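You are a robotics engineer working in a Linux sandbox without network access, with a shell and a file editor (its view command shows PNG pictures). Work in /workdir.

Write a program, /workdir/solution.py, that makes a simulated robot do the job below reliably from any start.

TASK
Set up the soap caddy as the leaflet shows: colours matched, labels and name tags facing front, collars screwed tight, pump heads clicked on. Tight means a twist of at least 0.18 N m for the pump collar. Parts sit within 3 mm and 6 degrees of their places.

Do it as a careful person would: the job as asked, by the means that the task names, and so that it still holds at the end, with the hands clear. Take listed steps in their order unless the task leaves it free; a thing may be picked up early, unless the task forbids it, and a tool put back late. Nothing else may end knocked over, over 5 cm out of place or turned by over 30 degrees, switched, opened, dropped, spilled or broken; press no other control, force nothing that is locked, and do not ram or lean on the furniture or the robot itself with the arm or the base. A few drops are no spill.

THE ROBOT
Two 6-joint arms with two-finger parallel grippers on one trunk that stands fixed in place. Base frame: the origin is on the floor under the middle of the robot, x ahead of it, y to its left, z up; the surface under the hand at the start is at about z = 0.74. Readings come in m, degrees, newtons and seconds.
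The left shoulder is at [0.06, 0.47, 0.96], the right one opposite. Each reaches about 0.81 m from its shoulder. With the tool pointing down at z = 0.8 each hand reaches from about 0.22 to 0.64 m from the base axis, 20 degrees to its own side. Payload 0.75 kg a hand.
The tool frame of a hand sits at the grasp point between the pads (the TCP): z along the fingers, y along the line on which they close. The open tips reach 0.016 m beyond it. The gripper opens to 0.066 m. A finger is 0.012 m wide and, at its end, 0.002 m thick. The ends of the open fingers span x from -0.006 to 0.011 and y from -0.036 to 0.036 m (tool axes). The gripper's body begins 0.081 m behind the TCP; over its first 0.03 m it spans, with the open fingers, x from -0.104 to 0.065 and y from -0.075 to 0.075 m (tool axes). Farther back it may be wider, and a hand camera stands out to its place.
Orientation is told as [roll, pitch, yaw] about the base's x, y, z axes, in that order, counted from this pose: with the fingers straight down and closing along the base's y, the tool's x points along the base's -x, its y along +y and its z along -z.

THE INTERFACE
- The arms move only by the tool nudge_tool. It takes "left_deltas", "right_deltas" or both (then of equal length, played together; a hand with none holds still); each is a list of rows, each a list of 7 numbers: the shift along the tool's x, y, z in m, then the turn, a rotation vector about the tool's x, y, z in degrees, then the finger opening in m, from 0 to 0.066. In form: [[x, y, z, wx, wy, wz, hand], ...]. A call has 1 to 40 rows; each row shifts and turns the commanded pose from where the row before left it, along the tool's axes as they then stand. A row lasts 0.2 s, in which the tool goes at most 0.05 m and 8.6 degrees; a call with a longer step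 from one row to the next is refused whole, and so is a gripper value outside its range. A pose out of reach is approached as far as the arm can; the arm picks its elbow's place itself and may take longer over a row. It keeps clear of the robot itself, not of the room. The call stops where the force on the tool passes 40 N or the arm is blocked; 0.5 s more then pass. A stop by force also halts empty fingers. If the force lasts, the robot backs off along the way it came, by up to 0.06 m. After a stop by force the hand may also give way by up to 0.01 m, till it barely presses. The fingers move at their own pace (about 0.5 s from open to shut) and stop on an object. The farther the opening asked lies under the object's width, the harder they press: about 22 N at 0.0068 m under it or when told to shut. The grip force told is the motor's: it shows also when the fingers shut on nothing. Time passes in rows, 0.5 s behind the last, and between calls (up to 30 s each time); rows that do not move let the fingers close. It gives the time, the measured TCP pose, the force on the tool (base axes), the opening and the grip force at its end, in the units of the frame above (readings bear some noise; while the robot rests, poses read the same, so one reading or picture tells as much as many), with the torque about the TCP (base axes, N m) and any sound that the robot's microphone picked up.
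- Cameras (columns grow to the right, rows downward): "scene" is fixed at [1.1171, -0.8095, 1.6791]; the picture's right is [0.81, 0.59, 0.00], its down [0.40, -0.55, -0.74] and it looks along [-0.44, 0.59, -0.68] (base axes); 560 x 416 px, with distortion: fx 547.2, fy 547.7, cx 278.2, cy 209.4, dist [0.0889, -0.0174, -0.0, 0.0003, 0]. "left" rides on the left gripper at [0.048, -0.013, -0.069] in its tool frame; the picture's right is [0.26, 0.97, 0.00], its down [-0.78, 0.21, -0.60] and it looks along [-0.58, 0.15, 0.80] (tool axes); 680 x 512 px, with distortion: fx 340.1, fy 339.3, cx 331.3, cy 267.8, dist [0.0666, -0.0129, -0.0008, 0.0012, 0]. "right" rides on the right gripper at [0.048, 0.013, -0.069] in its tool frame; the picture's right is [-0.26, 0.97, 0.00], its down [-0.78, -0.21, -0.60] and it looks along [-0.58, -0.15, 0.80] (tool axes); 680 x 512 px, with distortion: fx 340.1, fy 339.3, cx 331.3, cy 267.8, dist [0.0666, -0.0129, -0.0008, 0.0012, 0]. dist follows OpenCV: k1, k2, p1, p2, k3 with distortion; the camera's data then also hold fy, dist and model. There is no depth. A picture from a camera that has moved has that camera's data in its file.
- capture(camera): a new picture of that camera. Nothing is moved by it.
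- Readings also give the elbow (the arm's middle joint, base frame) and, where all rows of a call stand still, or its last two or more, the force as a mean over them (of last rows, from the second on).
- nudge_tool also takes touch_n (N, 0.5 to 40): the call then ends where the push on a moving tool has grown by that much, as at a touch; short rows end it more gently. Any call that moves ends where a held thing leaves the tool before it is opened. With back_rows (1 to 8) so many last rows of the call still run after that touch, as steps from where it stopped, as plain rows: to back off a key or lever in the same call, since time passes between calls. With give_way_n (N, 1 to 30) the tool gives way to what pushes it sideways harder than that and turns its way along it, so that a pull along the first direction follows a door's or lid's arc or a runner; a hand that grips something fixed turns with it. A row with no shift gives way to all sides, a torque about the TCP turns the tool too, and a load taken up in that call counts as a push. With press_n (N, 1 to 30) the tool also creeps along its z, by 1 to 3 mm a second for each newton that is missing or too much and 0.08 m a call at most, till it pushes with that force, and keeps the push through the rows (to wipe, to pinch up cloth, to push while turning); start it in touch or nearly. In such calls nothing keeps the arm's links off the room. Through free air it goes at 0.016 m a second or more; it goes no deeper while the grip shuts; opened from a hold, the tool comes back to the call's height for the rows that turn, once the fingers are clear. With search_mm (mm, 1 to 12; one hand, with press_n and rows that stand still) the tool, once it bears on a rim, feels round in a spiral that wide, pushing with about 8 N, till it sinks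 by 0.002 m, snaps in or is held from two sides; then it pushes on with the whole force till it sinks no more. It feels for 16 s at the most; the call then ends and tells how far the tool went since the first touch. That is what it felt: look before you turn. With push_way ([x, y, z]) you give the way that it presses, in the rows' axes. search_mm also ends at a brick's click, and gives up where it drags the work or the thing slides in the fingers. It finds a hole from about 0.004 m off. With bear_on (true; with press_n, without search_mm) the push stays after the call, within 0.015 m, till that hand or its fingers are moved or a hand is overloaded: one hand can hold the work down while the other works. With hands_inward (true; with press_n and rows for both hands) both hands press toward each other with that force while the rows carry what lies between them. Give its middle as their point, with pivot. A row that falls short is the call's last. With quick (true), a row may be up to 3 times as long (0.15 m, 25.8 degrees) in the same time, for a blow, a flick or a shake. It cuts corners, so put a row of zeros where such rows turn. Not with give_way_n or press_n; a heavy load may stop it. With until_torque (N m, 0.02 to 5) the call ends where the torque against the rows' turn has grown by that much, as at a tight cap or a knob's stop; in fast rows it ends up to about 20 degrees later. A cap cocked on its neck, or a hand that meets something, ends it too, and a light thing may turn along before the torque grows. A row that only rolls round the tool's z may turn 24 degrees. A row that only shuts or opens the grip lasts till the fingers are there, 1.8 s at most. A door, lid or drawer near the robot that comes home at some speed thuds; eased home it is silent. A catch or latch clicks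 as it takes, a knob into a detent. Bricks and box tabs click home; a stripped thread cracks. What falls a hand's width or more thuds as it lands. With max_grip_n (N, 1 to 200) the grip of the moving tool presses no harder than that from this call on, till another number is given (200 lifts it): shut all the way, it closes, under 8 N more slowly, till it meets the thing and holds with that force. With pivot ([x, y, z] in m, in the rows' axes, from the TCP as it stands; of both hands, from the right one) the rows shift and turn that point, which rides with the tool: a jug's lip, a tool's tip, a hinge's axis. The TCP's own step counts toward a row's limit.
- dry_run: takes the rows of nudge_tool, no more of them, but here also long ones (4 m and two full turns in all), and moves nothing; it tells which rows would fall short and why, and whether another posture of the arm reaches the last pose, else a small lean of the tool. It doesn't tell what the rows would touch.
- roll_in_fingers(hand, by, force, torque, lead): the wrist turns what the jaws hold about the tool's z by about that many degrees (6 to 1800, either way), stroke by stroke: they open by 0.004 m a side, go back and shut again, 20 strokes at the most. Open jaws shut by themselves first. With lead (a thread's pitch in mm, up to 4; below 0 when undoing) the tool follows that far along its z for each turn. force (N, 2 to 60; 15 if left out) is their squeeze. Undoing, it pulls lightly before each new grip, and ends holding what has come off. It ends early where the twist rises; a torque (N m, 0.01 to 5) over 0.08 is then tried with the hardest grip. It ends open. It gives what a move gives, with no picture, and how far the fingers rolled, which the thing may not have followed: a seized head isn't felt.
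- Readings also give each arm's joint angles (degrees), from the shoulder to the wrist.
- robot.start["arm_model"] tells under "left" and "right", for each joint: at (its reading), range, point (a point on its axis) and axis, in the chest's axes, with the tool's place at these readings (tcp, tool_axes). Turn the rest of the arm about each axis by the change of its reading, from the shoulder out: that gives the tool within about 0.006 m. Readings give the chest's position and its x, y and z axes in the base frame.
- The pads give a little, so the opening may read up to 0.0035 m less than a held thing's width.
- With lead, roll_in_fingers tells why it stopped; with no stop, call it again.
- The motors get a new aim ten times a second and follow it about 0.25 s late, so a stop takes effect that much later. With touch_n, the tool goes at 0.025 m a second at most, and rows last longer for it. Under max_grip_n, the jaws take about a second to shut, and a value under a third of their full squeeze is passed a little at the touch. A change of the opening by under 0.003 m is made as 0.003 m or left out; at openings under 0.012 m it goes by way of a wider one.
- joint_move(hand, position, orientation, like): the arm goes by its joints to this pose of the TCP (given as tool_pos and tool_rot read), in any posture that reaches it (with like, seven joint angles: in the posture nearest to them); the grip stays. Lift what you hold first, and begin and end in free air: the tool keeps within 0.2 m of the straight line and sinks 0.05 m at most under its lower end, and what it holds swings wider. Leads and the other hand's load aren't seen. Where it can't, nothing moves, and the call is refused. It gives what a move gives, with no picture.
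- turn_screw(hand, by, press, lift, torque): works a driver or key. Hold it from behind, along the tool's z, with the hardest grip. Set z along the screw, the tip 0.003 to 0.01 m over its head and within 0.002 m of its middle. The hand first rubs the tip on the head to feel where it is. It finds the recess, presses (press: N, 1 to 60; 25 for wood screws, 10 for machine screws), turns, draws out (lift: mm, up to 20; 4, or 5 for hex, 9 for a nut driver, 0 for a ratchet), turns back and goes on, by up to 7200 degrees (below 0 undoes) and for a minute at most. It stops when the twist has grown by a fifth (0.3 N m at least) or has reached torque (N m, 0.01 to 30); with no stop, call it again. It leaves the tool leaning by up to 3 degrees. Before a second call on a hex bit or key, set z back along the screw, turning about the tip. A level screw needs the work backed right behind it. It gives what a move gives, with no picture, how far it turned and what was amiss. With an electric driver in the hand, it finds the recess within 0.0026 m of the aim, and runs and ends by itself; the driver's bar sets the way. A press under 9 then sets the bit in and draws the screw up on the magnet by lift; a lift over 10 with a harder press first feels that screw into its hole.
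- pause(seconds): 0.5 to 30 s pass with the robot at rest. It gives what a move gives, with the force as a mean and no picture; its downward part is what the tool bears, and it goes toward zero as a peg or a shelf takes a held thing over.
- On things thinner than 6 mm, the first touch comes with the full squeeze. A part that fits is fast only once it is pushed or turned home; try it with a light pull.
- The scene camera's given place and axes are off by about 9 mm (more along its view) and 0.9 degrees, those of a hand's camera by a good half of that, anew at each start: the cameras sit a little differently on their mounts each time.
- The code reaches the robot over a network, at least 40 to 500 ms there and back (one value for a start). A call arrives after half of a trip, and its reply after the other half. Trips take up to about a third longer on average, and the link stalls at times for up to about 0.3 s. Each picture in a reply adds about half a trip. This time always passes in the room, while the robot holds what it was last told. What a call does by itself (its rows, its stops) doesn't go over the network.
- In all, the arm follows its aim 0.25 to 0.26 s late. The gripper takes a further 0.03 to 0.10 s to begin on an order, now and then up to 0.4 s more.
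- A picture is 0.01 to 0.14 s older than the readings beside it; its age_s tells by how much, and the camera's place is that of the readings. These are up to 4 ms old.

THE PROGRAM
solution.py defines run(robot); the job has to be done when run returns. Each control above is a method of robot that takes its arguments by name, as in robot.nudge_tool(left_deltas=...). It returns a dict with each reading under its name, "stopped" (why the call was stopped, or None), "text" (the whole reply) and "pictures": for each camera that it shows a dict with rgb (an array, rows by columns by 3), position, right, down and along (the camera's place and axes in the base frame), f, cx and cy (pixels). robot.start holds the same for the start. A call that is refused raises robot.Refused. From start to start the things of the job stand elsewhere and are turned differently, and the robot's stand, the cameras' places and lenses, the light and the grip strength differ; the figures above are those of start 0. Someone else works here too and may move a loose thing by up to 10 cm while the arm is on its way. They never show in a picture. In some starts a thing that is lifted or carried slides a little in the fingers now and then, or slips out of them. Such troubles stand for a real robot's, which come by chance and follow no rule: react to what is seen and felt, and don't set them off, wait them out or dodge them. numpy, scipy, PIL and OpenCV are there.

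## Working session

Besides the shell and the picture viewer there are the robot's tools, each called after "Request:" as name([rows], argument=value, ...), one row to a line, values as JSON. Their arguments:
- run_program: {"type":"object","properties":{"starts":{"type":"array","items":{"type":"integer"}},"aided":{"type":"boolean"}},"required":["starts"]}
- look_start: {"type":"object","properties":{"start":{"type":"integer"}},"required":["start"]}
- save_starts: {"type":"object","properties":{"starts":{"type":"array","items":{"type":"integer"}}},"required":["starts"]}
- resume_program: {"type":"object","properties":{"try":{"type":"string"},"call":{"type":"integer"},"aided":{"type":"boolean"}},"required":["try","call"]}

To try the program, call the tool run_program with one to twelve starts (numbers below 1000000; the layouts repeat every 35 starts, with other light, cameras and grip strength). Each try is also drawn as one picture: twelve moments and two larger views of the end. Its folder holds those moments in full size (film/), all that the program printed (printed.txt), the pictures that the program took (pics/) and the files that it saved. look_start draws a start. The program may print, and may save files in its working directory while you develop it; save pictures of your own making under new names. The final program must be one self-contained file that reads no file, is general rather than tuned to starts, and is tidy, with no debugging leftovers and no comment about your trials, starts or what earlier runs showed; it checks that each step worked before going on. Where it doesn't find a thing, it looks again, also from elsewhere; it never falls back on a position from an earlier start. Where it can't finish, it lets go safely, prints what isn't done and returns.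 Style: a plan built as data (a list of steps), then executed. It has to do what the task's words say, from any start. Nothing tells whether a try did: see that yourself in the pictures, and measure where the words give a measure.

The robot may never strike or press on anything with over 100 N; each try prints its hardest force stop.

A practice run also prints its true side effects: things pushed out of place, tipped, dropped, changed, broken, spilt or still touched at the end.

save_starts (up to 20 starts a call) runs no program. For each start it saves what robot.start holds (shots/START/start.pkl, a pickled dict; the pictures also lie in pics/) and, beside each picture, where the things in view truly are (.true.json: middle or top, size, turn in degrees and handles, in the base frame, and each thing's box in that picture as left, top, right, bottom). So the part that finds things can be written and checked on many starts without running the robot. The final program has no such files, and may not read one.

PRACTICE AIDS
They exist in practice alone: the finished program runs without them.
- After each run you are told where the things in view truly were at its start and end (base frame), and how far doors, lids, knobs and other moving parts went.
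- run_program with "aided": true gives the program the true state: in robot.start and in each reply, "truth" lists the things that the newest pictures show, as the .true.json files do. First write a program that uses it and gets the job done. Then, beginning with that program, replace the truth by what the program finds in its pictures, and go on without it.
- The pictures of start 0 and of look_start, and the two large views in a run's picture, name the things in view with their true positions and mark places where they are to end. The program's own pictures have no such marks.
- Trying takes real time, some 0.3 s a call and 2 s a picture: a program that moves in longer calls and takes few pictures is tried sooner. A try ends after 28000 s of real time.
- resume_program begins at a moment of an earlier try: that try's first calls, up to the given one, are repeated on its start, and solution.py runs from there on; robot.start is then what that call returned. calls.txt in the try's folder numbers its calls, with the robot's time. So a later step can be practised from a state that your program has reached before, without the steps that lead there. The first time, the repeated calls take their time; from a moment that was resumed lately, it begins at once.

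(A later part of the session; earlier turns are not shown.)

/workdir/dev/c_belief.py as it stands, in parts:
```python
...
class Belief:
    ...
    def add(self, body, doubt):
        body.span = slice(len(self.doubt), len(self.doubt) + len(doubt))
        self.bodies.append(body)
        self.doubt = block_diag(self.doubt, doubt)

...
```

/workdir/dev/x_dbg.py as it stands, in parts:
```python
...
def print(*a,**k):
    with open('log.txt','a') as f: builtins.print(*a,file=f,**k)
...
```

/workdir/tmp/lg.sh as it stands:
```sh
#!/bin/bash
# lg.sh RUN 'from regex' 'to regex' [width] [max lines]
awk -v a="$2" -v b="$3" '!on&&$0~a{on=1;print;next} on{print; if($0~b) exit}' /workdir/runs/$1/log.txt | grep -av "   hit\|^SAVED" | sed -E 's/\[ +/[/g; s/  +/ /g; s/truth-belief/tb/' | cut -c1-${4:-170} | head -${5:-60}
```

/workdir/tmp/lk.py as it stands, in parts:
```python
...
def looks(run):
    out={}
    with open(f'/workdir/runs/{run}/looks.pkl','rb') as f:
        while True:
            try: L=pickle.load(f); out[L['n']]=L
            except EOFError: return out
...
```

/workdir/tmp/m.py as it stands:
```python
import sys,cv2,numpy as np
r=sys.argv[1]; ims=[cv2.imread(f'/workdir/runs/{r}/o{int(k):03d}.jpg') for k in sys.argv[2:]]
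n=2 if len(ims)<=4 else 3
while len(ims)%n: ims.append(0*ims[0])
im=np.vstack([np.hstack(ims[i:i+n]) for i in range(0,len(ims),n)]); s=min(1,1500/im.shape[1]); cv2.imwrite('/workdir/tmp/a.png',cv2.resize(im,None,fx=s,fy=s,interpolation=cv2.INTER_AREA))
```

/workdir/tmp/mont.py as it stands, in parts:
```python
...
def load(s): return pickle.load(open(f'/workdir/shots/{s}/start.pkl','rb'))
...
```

```bash
cd /workdir; for s in 175 179 180 185 206; do echo "## $s"; grep -aE -A1 "^TRIAL" runs/063_start$s/log.txt | grep -av "^--" | sed -E 's/\[ +/[/g; s/  +/ /g; s/TRIAL //; s/FINE //g; s/ t=.* F=/ F=/; s/ M=.*//' | awk 'NR%2==0' | cut -c1-200 | head -7; done; grep -a -A1 "^TRIAL" runs/063_start206/log.txt | grep -a FINE | sed -E 's/ \|.*//; s/FINE //' | awk '{print $NF, $(NF-1), $(NF-2)}' | tr '\n' ';'
```

```text
## 175
 B(-27.0,-38.0) c(0.3,0.1,124 y0) h(-0.3,-1.5,156 y-1 t1) | B(-27.0,-39.0) c(1.3,-1.0,124 y1) h(0.7,-0.5,147 y-1 t1) | B(-27.0,-39.0) c(1.3,-1.0,124 y1) h(0.7,-0.5,146 y-1 t1) F=[1.1 -1.4 2.4]
 B(-27.0,-39.0) c(0.3,0.0,124 y1) h(0.7,0.5,154 y-1 t1) | B(-27.0,-39.0) c(1.3,-1.0,124 y1) h(0.7,-0.5,148 y-1 t1) | B(-27.0,-39.0) c(1.3,-1.0,124 y1) h(-0.3,-0.5,147 y-1 t1) F=[0.7 -0.3 1.9]
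 B(-27.0,-39.0) c(0.3,0.0,124 y1) h(0.7,0.5,154 y-1 t1) | B(-27.0,-39.0) c(3.3,1.0,124 y0) h(0.7,0.5,147 y-2 t1) | B(-27.0,-39.0) c(2.3,1.0,124 y0) h(-0.3,0.5,144 y-2 t1) F=[-2.7 3.6 1.5]
## 179
 B(-28.0,-96.2) c(0.3,-0.2,124 y-1) h(-0.3,0.3,153 y0 t2) | B(-28.0,-96.2) c(0.3,-0.2,124 y-1) h(0.7,0.3,147 y0 t2) | B(-28.0,-97.2) c(1.3,-0.3,124 y-1) h(0.7,0.3,145 y0 t2) F=[-1. 0.6 2.3]
 B(-28.0,-96.2) c(0.3,0.8,124 y-1) h(-0.3,0.3,144 y0 t2) | B(-28.0,-97.2) c(1.3,-0.3,124 y-1) h(1.7,0.3,144 y0 t2) | B(-28.0,-97.2 t1) c(1.3,-0.3,124 y-1 t1) h(0.7,0.3,143 y0 t2) F=[1.9 -1.4 0.9]
 B(-28.0,-96.2 t1) c(1.3,-0.3,124 y-1 t1) h(1.7,0.3,144 y0 t2) | B(-28.0,-96.2 t1) c(1.3,-0.3,124 y-1 t1) h(1.7,0.3,144 y0 t2) | B(-28.0,-96.2 t1) c(0.3,-0.2,124 y-1 t1) h(0.7,0.3,143 y0 t2) F=[1.7 -1
 B(-28.0,-97.2) c(0.3,-0.2,124 y-1 t1) h(0.7,0.3,144 y0 t2) | B(-29.0,-96.2) c(1.3,-0.3,124 y-1) h(0.7,-0.7,144 y0 t2) | B(-29.0,-97.2) c(1.3,-0.3,124 y-1) h(0.7,0.5,143 y-1 t2) F=[0.5 -0.4 1.6]
 B(-29.0,-96.2) c(0.3,-0.2,124 y-1) h(-0.3,0.5,143 y-1 t2) | B(-29.0,-96.2) c(0.3,0.8,124 y-1) h(-0.3,0.5,143 y-1 t2) | B(-29.0,-96.2) c(0.3,-0.2,124 y-1) h(0.7,0.5,143 y-1 t2) F=[1.8 -1.4 1. ]
 B(-29.0,-96.2 t1) c(-0.7,-0.2,124 y-1 t1) h(-1.3,0.6,143 y-1 t2) | B(-29.0,-97.2) c(-0.7,0.8,124 y-1) h(-0.3,0.5,144 y-1 t2) | B(-29.0,-97.2) c(0.3,0.8,124 y-1) h(-0.3,0.5,144 y-1 t2) F=[0.8 -0.9 0.7
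 B(-29.0,-96.2 t1) c(0.3,0.8,124 y-1 t1) h(0.7,1.5,144 y-1 t2) | B(-29.0,-96.2 t1) c(0.3,1.8,124 y-1 t1) h(0.7,1.5,143 y-1 t2) | B(-29.0,-97.2) c(0.3,0.8,124 y-1) h(0.7,0.5,143 y-1 t2) F=[0.3 0.1 1.7]
## 180
 B(-32.6,-45.1) c(0.3,0.3,124 y0) h(1.8,1.9,154 y-1 t1) | B(-32.6,-45.1) c(0.3,0.3,124 y0) h(2.7,0.7,151 y0) | B(-32.6,-45.1) c(2.3,0.2,124 y1 t1) h(0.7,-0.1,147 y-1) F=[0.4 -0.2 1.6]
 B(-32.6,-45.1) c(1.3,0.1,124 y2) h(-0.3,-0.1,156 y-1 t1) | B(-32.6,-45.1) c(1.3,0.1,124 y2) h(0.7,-0.1,150 y-1) | B(-32.6,-45.1) c(1.3,-0.1,124 y4) h(-0.3,-0.3,147 y0 t1) F=[1. -1.4 1.5]
 B(-32.6,-45.1) c(1.3,-0.1,124 y4) h(0.7,0.9,155 y-1 t1) | B(-32.6,-45.1) c(1.3,-0.1,124 y4) h(-0.3,-0.1,147 y-1) | B(-32.6,-45.1) c(1.3,-0.1,124 y4) h(-0.3,-0.1,147 y-1) F=[-0.2 -0.4 2.8]
 B(-32.6,-45.1) c(1.3,-0.1,124 y4) h(1.8,1.9,152 y-1 t1) | B(-32.6,-45.1) c(1.3,-0.1,124 y4) h(1.7,-0.1,150 y-1) | B(-32.6,-45.1) c(2.3,-0.1,124 y3) h(-0.3,-0.1,147 y-2 t1) F=[1.2 -1.2 1.4]
 B(-32.6,-45.1) c(0.3,1.0,124 y2) h(-0.3,0.9,157 y-2) | B(-33.6,-45.1) c(-0.7,-0.1,124 y3) h(-0.3,-0.1,148 y-2) | B(-33.6,-45.1) c(0.3,0.9,124 y3) h(-0.3,-0.1,146 y-2) F=[-0.3 0.5 2. ]
 B(-33.6,-45.1) c(0.3,0.9,124 y3) h(-2.3,-0.0,155 y-2 t1) | B(-33.6,-44.1 t1) c(-0.7,0.8,124 y4 t1) h(-0.3,-0.1,148 y-2) | B(-33.6,-44.1 t1) c(0.3,1.8,124 y4 t1) h(0.7,0.7,146 y-1) F=[-0.6 2.4 2.3]
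 B(-33.6,-45.1) c(0.3,0.8,124 y4) h(0.7,1.7,155 y-1) | B(-32.6,-44.1 t1) c(1.3,0.7,124 y4 t1) h(-0.3,-0.1,147 y-2) | B(-32.6,-44.1) c(1.3,-0.3,124 y4) h(-0.3,-0.1,146 y-2) F=[0.5 -1.7 4.1]
## 185
 B(-43.0,-85.0) c(-0.7,-1.0,124 y-1) h(-0.3,-0.5,153 y-3 t2) | B(-44.0,-86.0) c(0.3,-1.0,124 y-1) h(0.7,-0.5,147 y-3 t2) | B(-44.0,-86.0) c(0.3,-0.0,124 y-1) h(0.7,0.5,143 y-3 t2) F=[0.2 -0.5 2.9]
 B(-44.0,-85.0 t1) c(-0.7,0.0,124 y-1 t1) h(-0.3,0.5,144 y-3 t2) | B(-44.0,-86.0) c(0.3,-1.0,124 y-1) h(0.7,-0.5,144 y-3 t2) | B(-44.0,-86.0) c(0.3,-1.0,124 y-1) h(0.7,-0.5,144 y-3 t2) F=[2.3 -3.4 5.5
 B(-43.0,-86.0 t1) c(0.3,-1.0,124 y-1 t1) h(1.7,0.5,143 y-3 t2) | B(-43.0,-86.0 t1) c(0.3,-1.0,124 y-1 t1) h(0.7,-0.5,144 y-3 t3) | B(-44.0,-86.0 t1) c(0.3,-2.0,124 y-1 t1) h(1.7,-1.5,142 y-3 t3) F=[1
 B(-44.0,-86.0 t1) c(1.3,-0.0,124 y-1 t1) h(1.7,1.5,143 y-3 t2) | B(-43.0,-86.0 t1) c(1.3,-0.0,124 y-1 t1) h(1.7,1.5,143 y-3 t2) | B(-43.0,-86.0 t1) c(0.3,-1.0,124 y-1 t1) h(0.7,0.5,143 y-3 t3) F=[0.5
 B(-45.0,-85.0 t1) c(-0.7,0.0,124 y-1 t1) h(-0.3,0.5,143 y-3 t2) | B(-44.0,-85.0 t1) c(-0.7,0.0,124 y-1 t1) h(-0.3,0.5,143 y-3 t2) | B(-44.0,-86.0) c(0.3,-0.0,124 y-1) h(0.7,0.5,144 y-3 t3) F=[-1. 1.7
 B(-44.0,-85.0) c(0.3,-0.0,124 y-1) h(0.7,0.5,144 y-3 t2) | B(-44.0,-86.0) c(-0.7,-1.0,124 y-1) h(-0.3,-0.5,144 y-3 t3) | B(-44.0,-86.0) c(-0.7,0.0,124 y-1) h(-0.3,0.5,143 y-3 t3) F=[0.6 -1.4 0.8]
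 B(-44.0,-85.0) c(0.3,-0.0,124 y0) h(0.7,0.5,144 y-2 t3) | B(-44.0,-85.0 t1) c(-0.7,1.0,124 y-1 t1) h(-0.3,1.5,144 y-3 t3) | B(-44.0,-85.0 t1) c(-0.7,0.0,124 y-1 t1) h(-0.3,1.5,143 y-3 t3) F=[1.2 -1.5
## 206
 B(-48.3,-53.6) c(0.3,-0.1,124 y-2) h(-0.3,0.5,154 y-1 t1) | B(-48.3,-53.6 t1) c(1.3,1.0,124 y-3 t1) h(-0.3,0.5,148 y-1 t1) | B(-48.3,-53.6) c(1.3,-0.0,124 y-3) h(0.7,-0.7,146 y0 t1) F=[-3.9 3.6 0.9]
 B(-48.3,-53.6) c(1.3,-0.0,124 y-3) h(-0.2,1.3,152 y0 t1) | B(-48.3,-53.6 t1) c(0.3,0.8,124 y-1 t1) h(0.7,0.5,148 y-1 t1) | B(-48.3,-53.6) c(0.3,-0.2,124 y-1) h(-0.3,0.5,146 y-1 t1) F=[0.8 -0.8 2.1]
 B(-48.3,-53.6) c(0.3,-1.1,124 y-2) h(1.7,0.5,152 y-1 t1) | B(-48.3,-53.6) c(1.3,-1.2,124 y-2) h(1.7,0.2,148 y0 t1) | B(-48.3,-53.6) c(1.3,0.1,124 y-4) h(-0.3,-0.5,146 y-1 t1) F=[0.1 -0.2 1.7]
 B(-48.3,-54.6) c(-0.4,0.7,124 y-18) h(1.8,1.2,154 y0 t2) | B(-48.3,-54.6) c(1.4,0.2,124 y-14) h(0.7,-0.5,147 y-1 t1) | B(-48.3,-54.6) c(0.4,0.3,124 y-14) h(-0.3,-0.5,144 y-1 t1) F=[0.6 -1.2 4.8]
 B(-49.3,-53.6 t1) c(0.5,1.3,124 y-14 t1) h(-0.3,0.3,144 y0 t2) | B(-49.3,-53.6 t1) c(0.5,1.3,124 y-14 t1) h(-0.3,0.3,144 y0 t2) | B(-49.3,-53.6) c(0.4,0.3,124 y-14) h(-0.3,-0.7,143 y0 t1) F=[-2.1 2.8
 B(-49.3,-53.6 t1) c(0.5,1.3,124 y-14 t1) h(-0.3,0.5,144 y-1 t1) | B(-49.3,-53.6 t1) c(0.4,1.1,124 y-13 t1) h(-0.3,0.3,144 y0 t1) | B(-49.3,-53.6 t1) c(0.4,1.1,124 y-13 t1) h(-0.3,0.3,144 y0 t1) F=[0.
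 B(-48.2,-52.6 t2) c(1.4,1.1,124 y-13 t2) h(0.8,1.3,144 y0 t1) | B(-49.3,-53.6 t1) c(0.5,2.3,124 y-14 t1) h(-0.2,1.5,144 y-1 t1) | B(-49.3,-53.6 t1) c(0.5,1.3,124 y-14 t1) h(-0.3,0.5,144 y-1 t1) F=[-0
t1) y-1 h(-0.3,0.5,154;t1) y0 h(-0.2,1.3,152;t1) y-1 h(1.7,0.5,152;t2) y0 h(1.8,1.2,154;t2) y0 h(-0.3,0.3,144;t1) y-1 h(-0.3,0.5,144;t1) y0 h(0.8,1.3,144;t2) y-1 h(0.7,0.5,144;t1) y-1 h(0.7,0.5,143;t1) y-1 h(0.7,0.5,143;t1) y-1 h(1.7,0.5,143;t1) y-1 h(1.7,0.5,144;t1) y-1 h(-1.3,-0.4,144;t1) y0 h(-1.3,0.3,144;t1) y-1 h(0.8,2.5,144;t1) y-1 h(0.8,1.3,144;t1) y0 h(0.7,-0.7,143;t1) y0 h(0.7,-0.7,143;t1) y0 h(1.7,0.2,144;t1) y0 h(3.7,0.2,144;
```

```bash
cd /workdir/tmp; ./lg.sh 062_start209 'look 319 held2' 'STEP 33' 200 150 | grep -av "ease\|held2" | head -40; python3 m.py 062_start209 271 272 273 274 290 321
```

```text
 home [1.84 1.34 7.01 2.47 1.91 -3.22] t=1963.8 F=[2.4 -2.4 9.7] M=[0.17 -0.05 0. ] w=21.1/26.9 tb [0.88 -1. 0.62]
 relaxed t=1966.5 F=[1.8 -0.8 7.5] M=[0.1 -0.01 -0.05] w=21.1/27.2 FINE B(-56.0,75.0 t2) c(3.3,-0.8,132 y-4 t2)
 look 320 sighted tool [0.03 0.07 -0.06 0.05 -0.03 0.05] l caddy:0.82 teal tag:0.21 purple clip:0.28 0.8s
TROUBLE slide the purple lock clip on : the purple clip is not where it was 1044
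 review purple clip
 look 321 locate tool [-0.07 -0.1 -0.15 0. -0.01 -0.03] l caddy:0.82 teal tag:0.42 purple clip:0.22 0.7s
 look 322 locate tool [0.09 0.02 -0.05 0.04 0.01 -0.09] l caddy:0.76 purple clip:0.10 0.5s
 look 323 locate tool [-0.15 0.8 -0.53 0.02 -0.08 -0.01] r caddy:0.80 teal tag:0.28 purple clip:0.10 0.7s
 look 324 survey tool [0.13 -0.01 -0.15 -0.07 -0. 0.04] l tray:0.99 tray:0.88 leaflet:0.99 rack:0.73 caddy:0.86 0.4s
 look 325 survey tool [-0.02 -0.26 0.27 -0.09 -0.01 0.03] l tray:0.99 tray:0.99 leaflet:0.99 rack:0.94 caddy:0.81 0.3s
 look 326 survey tool [0. -0.02 -0.09 -0.02 -0.04 0.1 ] l tray:0.98 tray:0.69 leaflet:1.00 rack:0.78 caddy:0.74 teal tag:0.23 0.6s
 look 330 survey tool [0.07 -0.11 -0. 0.02 -0.15 -0.09] l tray:0.97 tray:0.94 leaflet:0.97 rack:0.81 caddy:0.77 teal tag:0.44 0.7s
 look 331 survey tool [-0.1 0.38 -0.43 0.06 0.06 0.07] l tray:0.95 leaflet:0.98 rack:0.71 caddy:0.86 0.3s
 look 332 survey tool [-0.09 -0.02 0.09 -0.06 -0.04 -0.02] l tray:0.97 tray:0.91 leaflet:0.99 rack:0.91 caddy:0.82 teal tag:0.30 0.6s
 look 336 survey tool [0.48 -0.12 0.38 -0.06 -0.18 0.03] l tray:1.00 tray:1.00 leaflet:1.00 caddy:0.77 teal tag:0.20 0.7s
 look 337 survey tool [0.13 0.36 -0.33 0.03 0.02 0.02] l tray:0.98 tray:0.99 leaflet:0.99 rack:0.73 caddy:0.83 orange clip:0.38 0.7s
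 look 338 survey tool [-0.27 -0.03 -0.48 0.03 0.09 0.04] l tray:0.98 tray:1.00 caddy:0.69 teal tag:0.26 0.6s
 look 342 survey tool [-0.13 0.25 -0.09 -0.1 0.02 0.03] r tray:0.94 tray:0.99 leaflet:0.98 caddy:0.74 purple bottle:0.31 teal tag:0.24 0.6s
 look 343 survey tool [0.36 0.41 0.24 0.01 -0.19 0.06] r tray:0.56 leaflet:1.00 caddy:0.87 0.3s
 look 344 survey tool [-0.19 0.47 0.44 -0.06 0.09 -0.03] r tray:0.95 tray:0.98 leaflet:0.95 caddy:0.77 teal tag:0.15 0.4s
 look 348 survey tool [-0.33 -0.29 -0.16 -0.03 0.05 -0.15] l tray:0.97 leaflet:1.00 rack:0.94 caddy:0.60 0.2s
 look 349 survey tool [-0.24 0.25 -0.76 0.14 0.08 -0.12] l tray:0.99 leaflet:1.00 rack:0.86 0.1s
 look 350 survey tool [-0.27 0.08 -0.33 -0.05 0.1 -0. ] l tray:0.95 tray:0.90 leaflet:0.42 rack:0.95 caddy:0.59 teal tag:0.42 0.5s
 look 354 survey tool [-0.04 -0.18 -0.37 -0.01 0.01 -0.01] l tray:1.00 caddy:0.75 0.2s
 look 355 survey tool [-0.04 0.63 -1.26 0.25 -0. -0.09] l tray:1.00 0.1s
 look 356 survey tool [-0.45 -0.57 -0.48 -0.09 0.16 -0. ] l tray:0.94 tray:0.90 caddy:0.65 0.2s
 look 360 survey tool [-0.07 -0.34 0.48 0.03 0.07 -0.05] r tray:0.68 caddy:0.67 teal tag:0.11 0.3s
 look 361 survey tool [0.48 -0.63 -0.71 -0.07 -0.08 -0.07] r tray:1.00 0.1s
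 look 362 survey tool [0.1 -0.37 0.35 -0.04 -0.08 0.04] r tray:1.00 tray:1.00 caddy:0.70 0.1s
 look 366 survey tool [-0.39 0.71 0.36 -0. 0.01 -0.08] l tray:0.73 leaflet:1.00 rack:0.87 caddy:0.64 teal bottle:0.46 0.3s
 look 367 survey tool [-0.63 0.24 -1.1 0.06 0.22 -0.03] l tray:0.89 leaflet:0.82 rack:0.99 0.1s
 look 368 survey tool [-0.07 0.35 -0.18 0.12 0.03 -0.12] l tray:0.91 rack:0.99 0.1s
 look 372 survey tool [-0.37 -0.86 0.13 -0.09 0.03 0.09] r tray:0.99 leaflet:0.96 caddy:0.71 0.2s
 look 373 survey tool [0.25 -0.49 -0.47 -0.1 -0.06 -0.03] r tray:1.00 0.1s
 look 374 survey tool [0.17 -0.41 0.57 0.06 -0.04 -0.01] r tray:0.98 leaflet:0.99 caddy:0.71 0.1s
 look 378 survey tool [-0.28 -0.42 -0.12 -0.07 0.08 -0.03] l tray:1.00 0.1s
 look 379 survey tool [-0.24 0.08 -0.09 0.07 0.03 -0.1 ] l tray:1.00 0.1s
 look 380 survey tool [-0.1 0.71 1.23 -0.12 -0.04 -0.01] l tray:1.00 0.1s
 look 384 survey tool [-0.34 -1.17 -0.57 0.03 0.17 -0.07] r tray:0.97 leaflet:0.98 0.1s
 look 385 survey tool [-0.95 -0.39 -0.25 -0.16 0.1 0.15] r tray:1.00 0.1s
```

View /workdir/tmp/a.png

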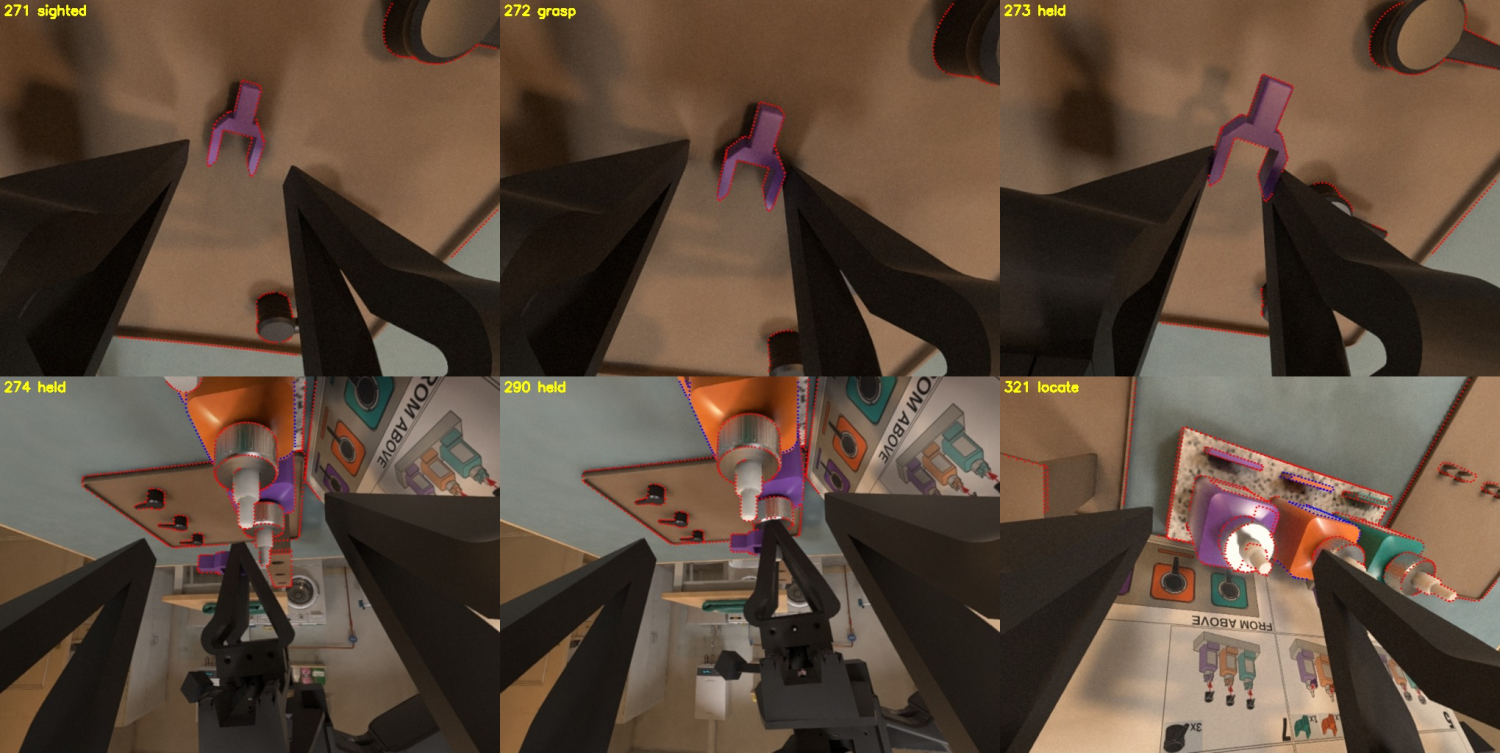

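```bash
cd /workdir/tmp; cat ld.py; grep -n "FINGERTIP" ../dev/[a-e]_*.py | head; cat > ih.py <<'E'
import pickle,glob,numpy as np,sys
P=dict(tag=(0,0,30),bottle=(0,0,112.5),pump=(0,0,122),collar=(0,0,9),clip=(0,0,8),head=(0,0,9))
out={k:[] for k in P}
for f in sorted(glob.glob('/workdir/runs/0[56]*_start*/looks.pkl')):
    if not 50<=int(f.split('/')[3][:3])<=62: continue
    h=open(f,'rb'); prev=None
    while True:
        try: L=pickle.load(h)
        except Exception: break
        for k,c,T,m,held in L['things']:
            if held and m is not None:
                loc=np.linalg.inv(L['tool'])@T; p=loc[:3,:3]@P[k]+loc[:3,3]
                out[k].append((f.split('/')[3],L['n'],*p,m))
for k,v in out.items():
    a=np.array([x[2:5] for x in v]); med=np.median(a,0); d=a-med
    print(k,len(v),med.round(1),'sd',d.std(0).round(1))
    seen=set()
    for x,e in sorted(zip(v,d),key=lambda t:-np.linalg.norm(t[1])):
        if np.linalg.norm(e)>4 and (x[0],x[1]//25) not in seen and len(seen)<9: seen.add((x[0],x[1]//25)); print('    ',x[0],x[1],e.round(1),round(x[5],2))
E
python3 ih.py; ./lg.sh 062_start177 'STEP 25' 'STEP 26' 200 40;  ./lg.sh 062_start177 'STEP 30' 'STEP 31' 200 40
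```

```text
from stub import *
import io
def load_state(path):
    class U(pickle.Unpickler):
        def persistent_load(self,p): return globals()[p[1]] if p[0]=='class' else SHAPES[p[1]]
        def find_class(self,m,n): return globals()[n] if n in globals() and isinstance(globals()[n],type) and not m.startswith('numpy') else super().find_class(m,n)
    cell=U(io.BytesIO(pickle.load(open(path,'rb')))).load()
    for a in cell.arms.values(): a.other=cell.arms['left' if a.side=='right' else 'right']
    return cell
../dev/d_kin.py:126:FINGERTIP = np.array([3.5, 0.0, 15.8])
../dev/d_kin.py:151:    balls[:, 3] += 1.0 + 0.04 * (FINGERTIP[2] - balls[:, 2])
tag 192 [ 3.6  0.  11.6] sd [1.3 0.2 1.2]
     050_start38 39 [-2.2  0.6  5.4] 0.82
     050_start63 92 [-5.3 -0.2  0.9] 0.94
     057_start141 86 [-2.6 -0.1  4.4] 0.99
     054_start136 105 [-4.8  0.1 -0.9] 0.87
     050_start87 36 [-4.6 -0.  -1.5] 0.99
     050_start40 26 [-1.9 -0.2  4.3] 0.96
     050_start43 75 [-3.3 -0.5  2.7] 0.97
     057_start173 80 [-4.2 -0.3  0.5] 0.88
     050_start45 37 [-4.1  0.3 -0.2] 0.95
bottle 199 [ 3.7 -0.1 12.8] sd [1.  0.3 1.4]
     054_start136 155 [-3.4 -0.2  8. ] 0.77
     054_start139 110 [-3.9 -0.2  5.7] 0.58
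     050_start45 84 [-2.6 -0.3  3.6] 0.66
     051_start43 110 [-2.4 -0.5  3.2] 0.62
pump 167 [ 3.4  0.  11.6] sd [0.9 0.3 1.3]
     050_start66 165 [ 0.7 -2.8 -8.4] 0.75
     050_start66 149 [-4.2 -0.1 -4.5] 0.71
     051_start63 150 [3.2 0.  3.6] 0.96
collar 160 [ 3.5  0.  11.1] sd [0.8 0.1 1.1]
clip 188 [ 2.8 -0.  12.5] sd [2.1 0.3 2. ]
     062_start209 276 [ 10.8   0.8 -10. ] 0.76
     062_start209 310 [10.6  0.6 -9.9] 0.64
     054_start135 284 [0.1 0.  4.6] 0.83
     050_start43 231 [-2.8 -0.3  3.5] 0.27
     050_start54 219 [-4.2 -1.2  0.6] 0.69
     051_start82 221 [1.3 0.1 4.2] 0.81
     054_start139 266 [ 2.5 -0.  -3.6] 0.59
     050_start103 262 [-3.4 -1.6  1.5] 0.82
head 109 [ 3.2 -0.1 11.1] sd [1.2 0.1 1.3]
     060_start170 8 [ 0.   0.  -4.1] 0.84
     062_start197 372 [ 2.6  0.1 -3.2] 0.95
STEP 25 click a head onto the teal bottle call 812 t 1691.3 cpu 246
== head left lean 12 az 150 down w23.6 cost 0.09 [-28.36 -98.04 144.92] passes 0
 look 264 sighted tool [0.45 0.19 -0.22 -0.01 -0.14 0.03] l 0.1s
 look 265 sighted tool [0.11 0.17 -0.11 -0.02 -0.04 0.02] l 0.1s
 look 266 grasp tool [0.32 -0.04 0.27 -0.09 -0.08 0.07] l 0.1s
 look 267 held [np.float64(0.67), np.float64(0.71), np.float64(0.7), np.float64(0.71)] [-2.04 0.05 -1.16 -0.29 1.64 0.02]
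 look 269 held2 [np.float64(0.6), np.float64(0.57), np.float64(0.49), np.float64(0.56)] [-1.75 0.01 -1.93 -0.76 0.63 -0.11]
 look 270 line_up tool [0.09 -0.09 -0.42 -0.01 -0.03 0. ] l caddy:0.77 head:0.74 0.3s
 own [0.81 0.04 23.4 -0.22 0.1 0.39] [-1.8 -0.05 -1.9 -0.79 0.68 -0.25] tb [0.47 -3.23 0.07]
 look 271 line_up tool [-0.35 -0.25 -0.55 -0.11 0.02 0.08] r caddy:0.74 head:0.54 0.7s
 obs [0.92 -0.12 22.64 0.91 1.44 0.73] [-1.82 -0.1 -1.13 -0.67 2.42 -0.18] tb [1.14 -2.79 0.16]
 reach [0.04 0.47 16.07 0.09 0.04 -0. ]
 down [0.11 -1.94 12.22 -0.18 -0.23 0.07]
 press 3 [-0.36 0.43 5.07 0.02 -0.05 0.2 ] t=1735.3 F=[2.7 -2.9 6.5] M=[0.06 -0.05 0. ] w=22.9/33.2 
 press 6 [-0.04 -0.04 4. -0.25 -0.03 0.28] t=1736.2 F=[3.4 -2.4 12.2] M=[0.04 0.08 0.07] w=22.9/33.0 FINE B(-28.0,-98.0) c(0.3,-0.1,124 y0) h(0.1,1.2,143 y-15 t2)
 ! 1737.3 ['heard: snap']
 press 9 [-0.78 0.46 -0.67 -0. 0.11 -0.05] t=1737.3 F=[2.4 -1.7 13.5] M=[0.08 0.07 -0.01] w=22.9/33.0 FINE B(-28.0,-98.0) c(0.3,0.9,124 y0) h(-0.9,1.2,138 y-15 t2)
 look 273 held2 [np.float64(0.47), np.float64(0.47), np.float64(0.42), np.float64(0.42)] [-1.51 -0.04 -1.76 -1.37 4.57 -0.1 ]
 ease [0.99 -0.75] [-0.27 0.88 0.01 2.39 1.21 -0.36] [0.99 -0.75 -0. ] FINE B(-28.0,-98.0 t1) c(0.3,0.9,124 y0 t1) h(0.1,1.2,138 y-15 t2)
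 look 275 held2 [np.float64(0.54), np.float64(0.49), np.float64(0.19), np.float64(0.45)] [-1.47 0.01 -1.75 -1.78 5.2 0.25]
 ease [-0.23 -0.04] [-0.3 0.91 0.16 2.91 0.63 -0.83] [-0.23 -0.04 -0. ] FINE B(-28.0,-98.0) c(1.3,-0.1,124 y0) h(1.1,1.2,138 y-15 t2)
 home [0.49 0.61 0.16 3. 0.97 -0.3 ] t=1742.8 F=[1.2 -2.7 0.5] M=[0.14 0.16 0.01] w=22.8/33.4 tb [0.55 -1.79 1.48]
 relaxed t=1745.5 F=[0.6 -1. -0.9] M=[-0.03 0. -0.04] w=22.8/33.4 FINE B(-28.0,-98.0) c(1.3,-0.1,124 y0) h(1.1,1.2,138 y-15 t2)
 look 276 sighted tool [0.02 -0.17 0.11 -0.07 -0.03 0. ] l caddy:0.78 0.3s
 seated [0.18 0.33 0.22 -0. 0.19 0.82] tb [-0.26 -2.94 0.16] 854 TRUE c(0,-0,0d) c(0,-0,1d) c(1,-0,1d) h(0,0,-15d)
STEP 26 see that the orange lock clip sits right call 855 t 1748.8 cpu 252
STEP 30 see that the teal bottle's head faces front call 936 t 1859.7 cpu 265
 look 301 locate tool [-0.16 0.42 -0.31 0.09 -0.02 -0.1 ] l caddy:0.74 teal clip:0.23 0.5s
 check head [0.39 0.49 0.02 0.14 0.29 -2.27] tb [-0.44 -2.83 0.39] TRUE c(0,-0,0d) c(0,-0,2d) c(0,1,1d) h(0,0,-15d) h(-0,0,-1d) h(-0,0,0d)
STEP 31 see that the orange bottle's head faces front call 939 t 1864.9 cpu 266
```

```bash
cd /workdir/tmp; python3 m.py 062_start177 264 266 267 268 276 301; cp a.png b.png; grep -a "hit head" ../runs/062_start177/log.txt | head -20; cat ../dev/b_pic.py | sed -n 60,144p
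```

```text
      hit head 0.59 0.01 [  -3.2  -325.13    4.  ] 136
      hit head 0.55 0.0 [   0.5 -192.5    4. ] 150
      hit head 0.48 0.23 [ 180.47 -168.67    4.  ] -80
      hit head 0.46 0.49 [ -98.8  -361.73    0.  ] -92
      hit head 0.59 0.07 [  20.45 -290.34    4.  ] 33
      hit head 0.56 0.09 [  19.53 -289.23    4.  ] 31
      hit head 0.42 0.19 [ 177.6 -184.7    4. ] -75
      hit head 0.42 0.2 [ 169.63 -403.11    4.  ] 59
      hit head 0.53 0.31 [-103.31 -358.9     4.  ] 75
      hit head 0.43 0.23 [ 182.14 -411.22    4.  ] 81
      hit head 0.42 0.0 [ -44.5 -168.5    4. ] -75
      hit head 0.42 0.15 [ -85.06 -276.37    4.  ] -109
      hit head 0.67 0.91 [115.   374.67   4.  ] 0
      hit head 0.53 0.91 [115.08 374.78   4.  ] 0
      hit head 0.49 0.14 [160.89 218.23   4.  ] -172
      hit head 0.46 0.87 [115.33 289.64   4.  ] -10
      hit head 0.5 0.16 [165.98 219.69   4.  ] -170
      hit head 0.48 0.87 [115.47 289.79   4.  ] -10
      hit head 0.46 0.87 [115.3  289.62   4.  ] -10
      hit head 0.44 0.37 [177.96 403.37   4.  ] -71
    if len(points) and screens:
        rays, middles = unit(points), np.array([carry(frame, shape.middle) for shape, frame, _ in screens])
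        aside = np.sqrt(np.maximum((middles ** 2).sum(1) - np.maximum((rays @ middles.T).max(0), 0) ** 2, 0))
        for (shape, frame, margin), distance in zip(screens, aside):
            if distance < shape.radius + 3 and clear.any():
                back = inverse(frame)
                clear[clear] = ~shape.hides(carry(back, points[clear]), back[:3, 3], margin)
    return clear


class Outline:
    """Points on the edges of a shape that a view shows, with each edge's normal in the picture."""

    def __init__(self, view, shape, tone, frame, screens=(), spacing=4.0, border=3):
        """tone: in what the shape stands out, or None; frame: the shape in the camera's frame;
        screens: what may hide it."""
        eye = inverse(frame)[:3, 3]
        sight = eye - shape.start
        front_a, front_b = (shape.face_a * sight).sum(1) > 0, (shape.face_b * sight).sum(1) > 0
        edge = np.flatnonzero((front_a != front_b) | (front_a & shape.is_line))
        ends = [view.project(carry(frame, corners[edge])) for corners in (shape.start, shape.end)]
        marks = np.floor(np.cumsum(np.r_[0.5, np.linalg.norm(ends[1] - ends[0], axis=1) / spacing])).astype(int)
        count = np.diff(marks)
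        pick = np.repeat(np.arange(len(edge)), count)
        along = (np.arange(len(pick)) - marks[pick] + 0.5) / np.maximum(count[pick], 1)
        edge = edge[pick]
        run = (shape.end - shape.start)[edge]
        points = shape.start[edge] + along[:, None] * run
        seen = carry(frame, points)
        keep = (seen[:, 2] > 15) & view.shows(view.project(seen), border)
        keep[keep] = ~shape.hides(points[keep], eye, -0.2)
        is_rim = (front_a != front_b)[edge]
        outward = unit(np.cross(run, points - eye))
        bulge = np.where(shape.is_mark[edge, None], np.cross(run, shape.face_a[edge]),
                         (shape.face_a + shape.face_b)[edge])
        outward *= np.where((outward * bulge).sum(1) < 0, -1, 1)[:, None]
        rim = keep & is_rim
        keep[rim] = ~shape.hides(eye + 3 * (points + 0.5 * outward - eye)[rim], eye, 0.0)
        keep[keep] = unscreened(seen[keep], screens)
        self.view, self.seen, self.origin = view, seen[keep], frame[:3, 3]
        self.pixels = view.project(self.seen)
        flow = np.stack([view.project(self.seen + 0.01 * axis) - self.pixels for axis in np.eye(3)], -1) / 0.01
        normals = unit(np.einsum("nij,nj->ni", flow, run[keep] @ frame[:3, :3].T))[:, ::-1] * [1, -1]
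        gain = np.einsum("ni,nij,nj->n", normals, flow, outward[keep] @ frame[:3, :3].T)
        self.normals = normals * np.where(gain < 0, -1, 1)[:, None]
        turning = np.cross((self.seen - self.origin)[:, None], flow)
        turning -= shape.is_round[edge[keep], None, None] * (turning @ np.outer(frame[:3, 2], frame[:3, 2]))
        self.flow = np.concatenate([flow, turning], -1)
        self.pull = np.einsum("ni,nij->nj", self.normals, self.flow)
        self.tone = shape.sign[edge[keep], None] * BRIGHT
        if tone is not None:
            self.tone[is_rim[keep]] = tone

    def __len__(self):
        return len(self.seen)

    def strength(self, slope):
        """How well slopes of the tones (..., point, tone), taken outward, suit each edge."""
        signed = np.maximum(-(slope * self.tone).sum(-1), 0)
        return np.where(self.tone.any(1), signed, np.sqrt((slope * slope).sum(-1)))

    def peaks(self, reach):
        """The edges found across each point: their offsets in pixels and their weights (else zero)."""
        lines = self.pixels + np.arange(-reach - 1, reach + 2)[:, None, None] * self.normals
        tangent = self.normals[:, ::-1] * [1, -1]
        tones = np.mean([sample(self.view.tones, lines + k * tangent) for k in (-2, -1, 0, 1, 2)], axis=0)
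        strength = self.strength((tones[2:] - tones[:-2]) / 2).T
        left, mid, right = strength[:, :-2], strength[:, 1:-1], strength[:, 2:]
        found = (mid > left) & (mid >= right) & (mid > 0.012)
        shift = 0.5 * (left - right) / np.where(found, left - 2 * mid + right, -1)
        return (np.arange(1 - reach, reach) + np.where(found, shift, 0),
                np.where(found, mid * mid / (mid * mid + 0.04 ** 2), 0))

    def match(self, tolerance=1.5):
        """The share of the outline that the picture bears out."""
        if not len(self):
            return 0.0
        offsets, weights = self.peaks(4)
        return float((np.minimum(2 * weights, 1) * (np.abs(offsets) < tolerance)).max(1).mean())

    def scores(self, pixels, blur):
        """How many of the outline's points lie on edges, for each of several sets of pixels."""
        across, down = (sample(image, pixels) for image in self.view.slope(blur))
        strength = self.strength(across * self.normals[:, :1] + down * self.normals[:, 1:])
        return (strength / (strength + 0.06) * self.view.shows(pixels)).sum(-1)
```

View /workdir/tmp/b.png

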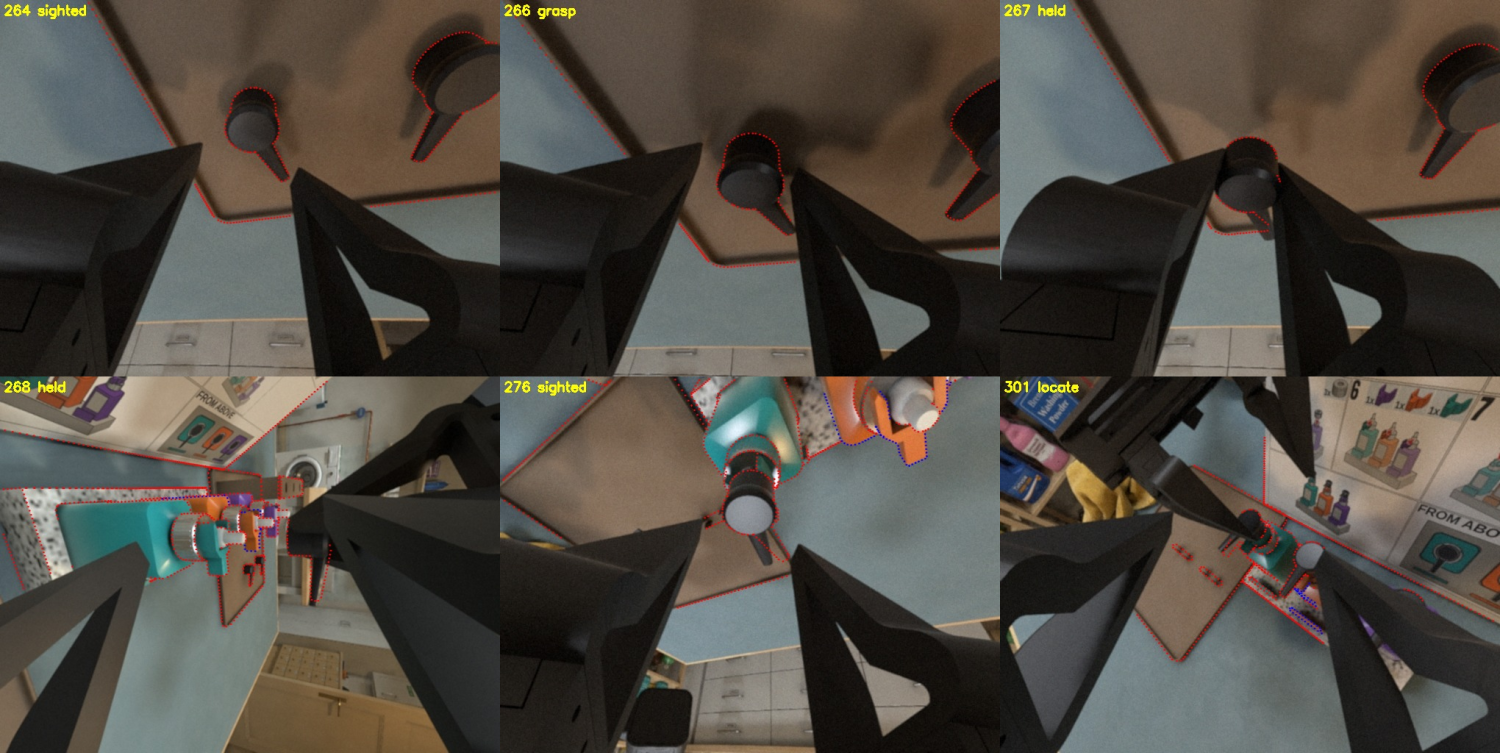

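```bash
cd /workdir; cat dev/c_belief.py
```

```text
# ---------------------------------------------------------------------- what is known, and how well

SCREEN_MARGINS = {"caddy": -2.0, "tray": None, "holder": None}


class Belief:
    """The bodies whose poses are estimated, and the joint covariance of their errors."""

    def __init__(self):
        self.bodies, self.doubt = [], np.zeros((0, 0))

    def add(self, body, doubt):
        body.span = slice(len(self.doubt), len(self.doubt) + len(doubt))
        self.bodies.append(body)
        self.doubt = block_diag(self.doubt, doubt)

    def drop_from(self, body):
        """Forget a body and all that were added after it."""
        self.bodies, self.doubt = self.bodies[:self.bodies.index(body)], self.doubt[:body.span.start, :body.span.start]

    def keep(self):
        return self.doubt.copy(), [dict(vars(body)) for body in self.bodies]

    def restore(self, kept):
        self.doubt = kept[0].copy()
        for body, state in zip(self.bodies, kept[1]):
            vars(body).update(state)

    def correct(self, step):
        for body in self.bodies:
            if step[body.span].any():
                body.correct(step[body.span])

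    def rewrite(self, span, rows, noise):
        """Make a part of the errors a linear mix of all of them, plus fresh noise."""
        cross = rows @ self.doubt
        self.doubt[span], self.doubt[:, span] = cross, cross.T
        self.doubt[span, span] = cross @ rows.T + noise

    def measure(self, rows, misses, noise):
        """Take in measurements that are linear in the errors."""
        cross = self.doubt @ rows.T
        gain = np.linalg.solve(rows @ cross + noise, cross.T).T
        self.correct(gain @ misses)
        self.doubt -= gain @ cross.T
        self.doubt = (self.doubt + self.doubt.T) / 2


class Body:
    """Something with an estimated pose in the frame of its parent, or of the world if it has none."""

    def __init__(self, belief, parent, local, doubt, shape=None, tone=None):
        self.belief, self.parent, self.local, self.shape, self.tone = belief, parent, local, shape, tone
        belief.add(self, doubt)

    @property
    def frame(self):
        return self.parent.frame @ self.local if self.parent else self.local

    def correct(self, step):
        self.local = shifted(self.local, step)

    def own_rows(self):
        return np.eye(6)

    def rows(self, point):
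        """How the belief's errors shift a point of this body, and turn the body, in the world's axes."""
        rows = self.parent.rows(point) if self.parent else np.zeros((6, len(self.belief.doubt)))
        axes = np.kron(np.eye(2), self.parent.frame[:3, :3]) if self.parent else np.eye(6)
        rows[:, self.span] += lever(self.frame[:3, 3], point) @ axes @ self.own_rows()
        return rows

    def rows_against(self, other, point=None):
        """The same for the motion against another body or the world, in that body's axes."""
        point = self.frame[:3, 3] if point is None else point
        if other is None:
            return self.rows(point)
        return np.kron(np.eye(2), other.frame[:3, :3].T) @ (self.rows(point) - other.rows(point))

    def doubt_against(self, other):
        """How far, as a standard deviation, the body's outskirts may be off."""
        rows = self.rows_against(other, carry(self.frame, self.shape.middle))
        rows[3:] *= 0.6 * self.shape.radius
        return np.sqrt(np.abs(np.linalg.eigvalsh(rows @ self.belief.doubt @ rows.T)[-1]))

    def attach(self, parent):
        """Let the body ride on another from now on, where it is."""
        self.belief.rewrite(self.span, self.rows_against(parent), 0.0)
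        self.parent, self.local = parent, inverse(parent.frame) @ self.frame if parent else self.frame

    def put(self, parent, local, doubt):
        """Forget what was known of the body and start again."""
        self.parent, self.local = parent, local
        self.belief.rewrite(self.span, np.zeros((6, len(self.belief.doubt))), doubt)

    def loosen(self, doubt, centre=None):
        """The body may have moved about a point of its own: the doubt is in its parent's axes."""
        arm = np.eye(6) if centre is None else lever(carry(self.local, centre), self.local[:3, 3])
        self.belief.doubt[self.span, self.span] += arm @ doubt @ arm.T

    def rides_on(self, other):
        return self.parent is not None and (self.parent is other or self.parent.rides_on(other))


class Shot:
    """A view and the body of its camera; and the hands (with margins) and things that may hide others in it."""

    def __init__(self, view, camera, hands=(), things=()):
        self.view, self.camera, self.hands, self.things = view, camera, hands, things

    def frozen(self):
        """The same shot with its camera and the hands left where they are now, to use when the arms have moved."""
        belief = self.camera.belief
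        camera = Body(belief, self.camera, np.eye(4), spread(0, 0))
        camera.attach(None)
        hands = [(Body(belief, camera, inverse(camera.frame) @ hand.frame, np.zeros((0, 0)), hand.shape), margin)
                 for hand, margin in self.hands]
        return Shot(self.view, camera, hands, self.things)

    def screens(self, body):
        """The shapes that may hide a body, with their frames as the camera has them, and their margins."""
        back = inverse(self.camera.frame)
        others = [*self.hands, *[(thing, SCREEN_MARGINS.get(thing.kind, 0.4)) for thing in self.things if not thing.lost]]
        return [(other.shape, back @ other.frame, margin) for other, margin in others
                if other is not body and margin is not None]

    def may_show(self, body):
        middle = carry(inverse(self.camera.frame) @ body.frame, body.shape.middle)
        half_view = self.view.size / 2 / self.view.focal
        return (np.abs(middle[:2]) - 1.1 * half_view * middle[2] < 1.5 * body.shape.radius).all()

    def outline(self, body, spacing=4.0):
        return Outline(self.view, body.shape, body.tone, inverse(self.camera.frame) @ body.frame, self.screens(body), spacing)

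    def whole_outline(self, body, frame, spacing=4.0):
        """The outline of a body at a pose, also where it is hidden or beyond the picture's border."""
        return Outline(self.view, body.shape, body.tone, inverse(self.camera.frame) @ frame, (), spacing, -1e4)

    def share_shown(self, body):
        return len(self.outline(body)) / max(len(self.whole_outline(body, body.frame)), 1)

    def outlines(self, bodies, spacing):
        """The outlines that show, and how the belief's errors move their bodies before the camera."""
        found = [(self.outline(body, spacing=spacing), body) for body in bodies]
        return [(outline, body.rows_against(self.camera)) for outline, body in found if len(outline) >= 4]


def pixel_modes(belief, outlines):
    """The ways in which the belief lets outlines move, largest first: their sizes in pixels, and for one
    standard deviation of each the shifts of the pixels and the step of the belief."""
    rows = np.vstack([moves for _, moves in outlines])
    cross = belief.doubt @ rows.T
    values, vectors = np.linalg.eigh(rows @ cross)
    values, vectors = values[values > 1e-10], vectors[:, values > 1e-10]
    root = vectors * np.sqrt(values)
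    shifts = [outline.flow @ root[6 * k:6 * k + 6] for k, (outline, _) in enumerate(outlines)]
    flat = np.vstack(shifts).reshape(-1, len(values))
    powers, modes = np.linalg.eigh(2 * flat.T @ flat / len(flat))
    modes = modes[:, ::-1]
    return (np.sqrt(np.abs(powers[::-1])), [shift @ modes for shift in shifts],
            cross @ (vectors / np.sqrt(values)) @ modes)


def search(belief, shot, bodies):
    """Steps of the belief that lay the bodies' outlines on the picture, from a coarse grid: the best one,
    and if the grid is wide the next best peaks too. There are none if the doubt is too small to need them."""
    outlines = shot.outlines(bodies, 9.0 if len(bodies) > 1 else 5.0)
    sizes, shifts, steps = pixel_modes(belief, outlines) if outlines else (np.zeros(0), None, None)
    sizes = sizes[:3][sizes[:3] > 1.5]
    if not len(sizes):
        return []
    pitch = max(3.0, (np.prod(6 * sizes) / 8000) ** (1 / len(sizes)))
    axes = [np.arange(-int(3 * s / pitch), int(3 * s / pitch) + 1) * pitch / s for s in sizes]
    grid = np.stack(np.meshgrid(*axes), -1).reshape(-1, len(sizes))
    grid = grid[(grid ** 2).sum(1) < 11]
    score = sum(outline.scores(outline.pixels + np.einsum("nim,gm->gni", shift[..., :len(sizes)], grid),
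                               2.0 if pitch < 5 else 3.0) for (outline, _), shift in zip(outlines, shifts))
    score, peaks = score * (1 - 0.015 * (grid ** 2).sum(1)), []
    while len(peaks) < min(len(grid) / 600, 8) and score.max() > -1:
        peaks.append(grid[score.argmax()])
        score[np.linalg.norm((grid - peaks[-1]) * sizes, axis=1) < 12] = -1
    return [steps[:, :len(sizes)] @ peak for peak in peaks]


def adjust(belief, shot, bodies, widths, start=None):
    """Correct the belief till the bodies' outlines lie on the picture's edges.

    widths: how far off an edge may be, in pixels, round by round; start: a first step to begin from.
    """
    moved = np.zeros(len(belief.doubt)) if start is None else start
    belief.correct(moved)
    for width in widths:
        outlines = shot.outlines(bodies, 4.0 if width < 3 else 7.0)
        if not outlines:
            return
        peaks = [outline.peaks(int(2.5 * width + 2)) for outline, _ in outlines]
        rows = np.vstack([moves for _, moves in outlines])
        cross = belief.doubt @ rows.T
        prior, so_far = rows @ cross, rows @ moved
        step = np.zeros(len(rows))
        for _ in range(5):
            normals, pulls = [], []
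            for (outline, _), (offsets, weights), own in zip(outlines, peaks, step.reshape(-1, 6)):
                miss = offsets - (outline.pull @ own)[:, None]
                share = weights * np.exp(-0.5 * (miss / width) ** 2)
                share /= (share.sum(1, keepdims=True) + 0.15) * 3 * width ** 2
                normals.append(outline.pull.T @ (outline.pull * share.sum(1)[:, None]))
                pulls.append(outline.pull.T @ (share * offsets).sum(1))
            normal = block_diag(*normals)
            force = np.linalg.solve(np.eye(len(rows)) + normal @ prior, np.concatenate(pulls) + normal @ so_far)
            step = prior @ force - so_far
        belief.correct(cross @ force - moved)
        moved = cross @ force
    belief.doubt -= cross @ np.linalg.solve(2 * np.eye(len(rows)) + normal @ prior, normal @ cross.T)
    belief.doubt = (belief.doubt + belief.doubt.T) / 2


def settle(belief, shot, bodies):
    """Correct the belief by a picture of some bodies, from the start that ends best. Returns their matches."""
    kept, fits = belief.keep(), []
    for start in search(belief, shot, bodies) or [None]:
        belief.restore(kept)
        adjust(belief, shot, bodies, (2.5, 1.6, 1.2, 1) if start is None else (5, 3, 2, 1.4, 1), start)
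        outlines = [shot.outline(body) for body in bodies]
        matches = [outline.match() for outline in outlines]
        fits.append((np.average(matches, weights=[len(each) + 1 for each in outlines]), matches, belief.keep()))
    _, matches, best = max(fits, key=lambda fit: fit[0])
    belief.restore(best)
    return dict(zip(bodies, matches))
```

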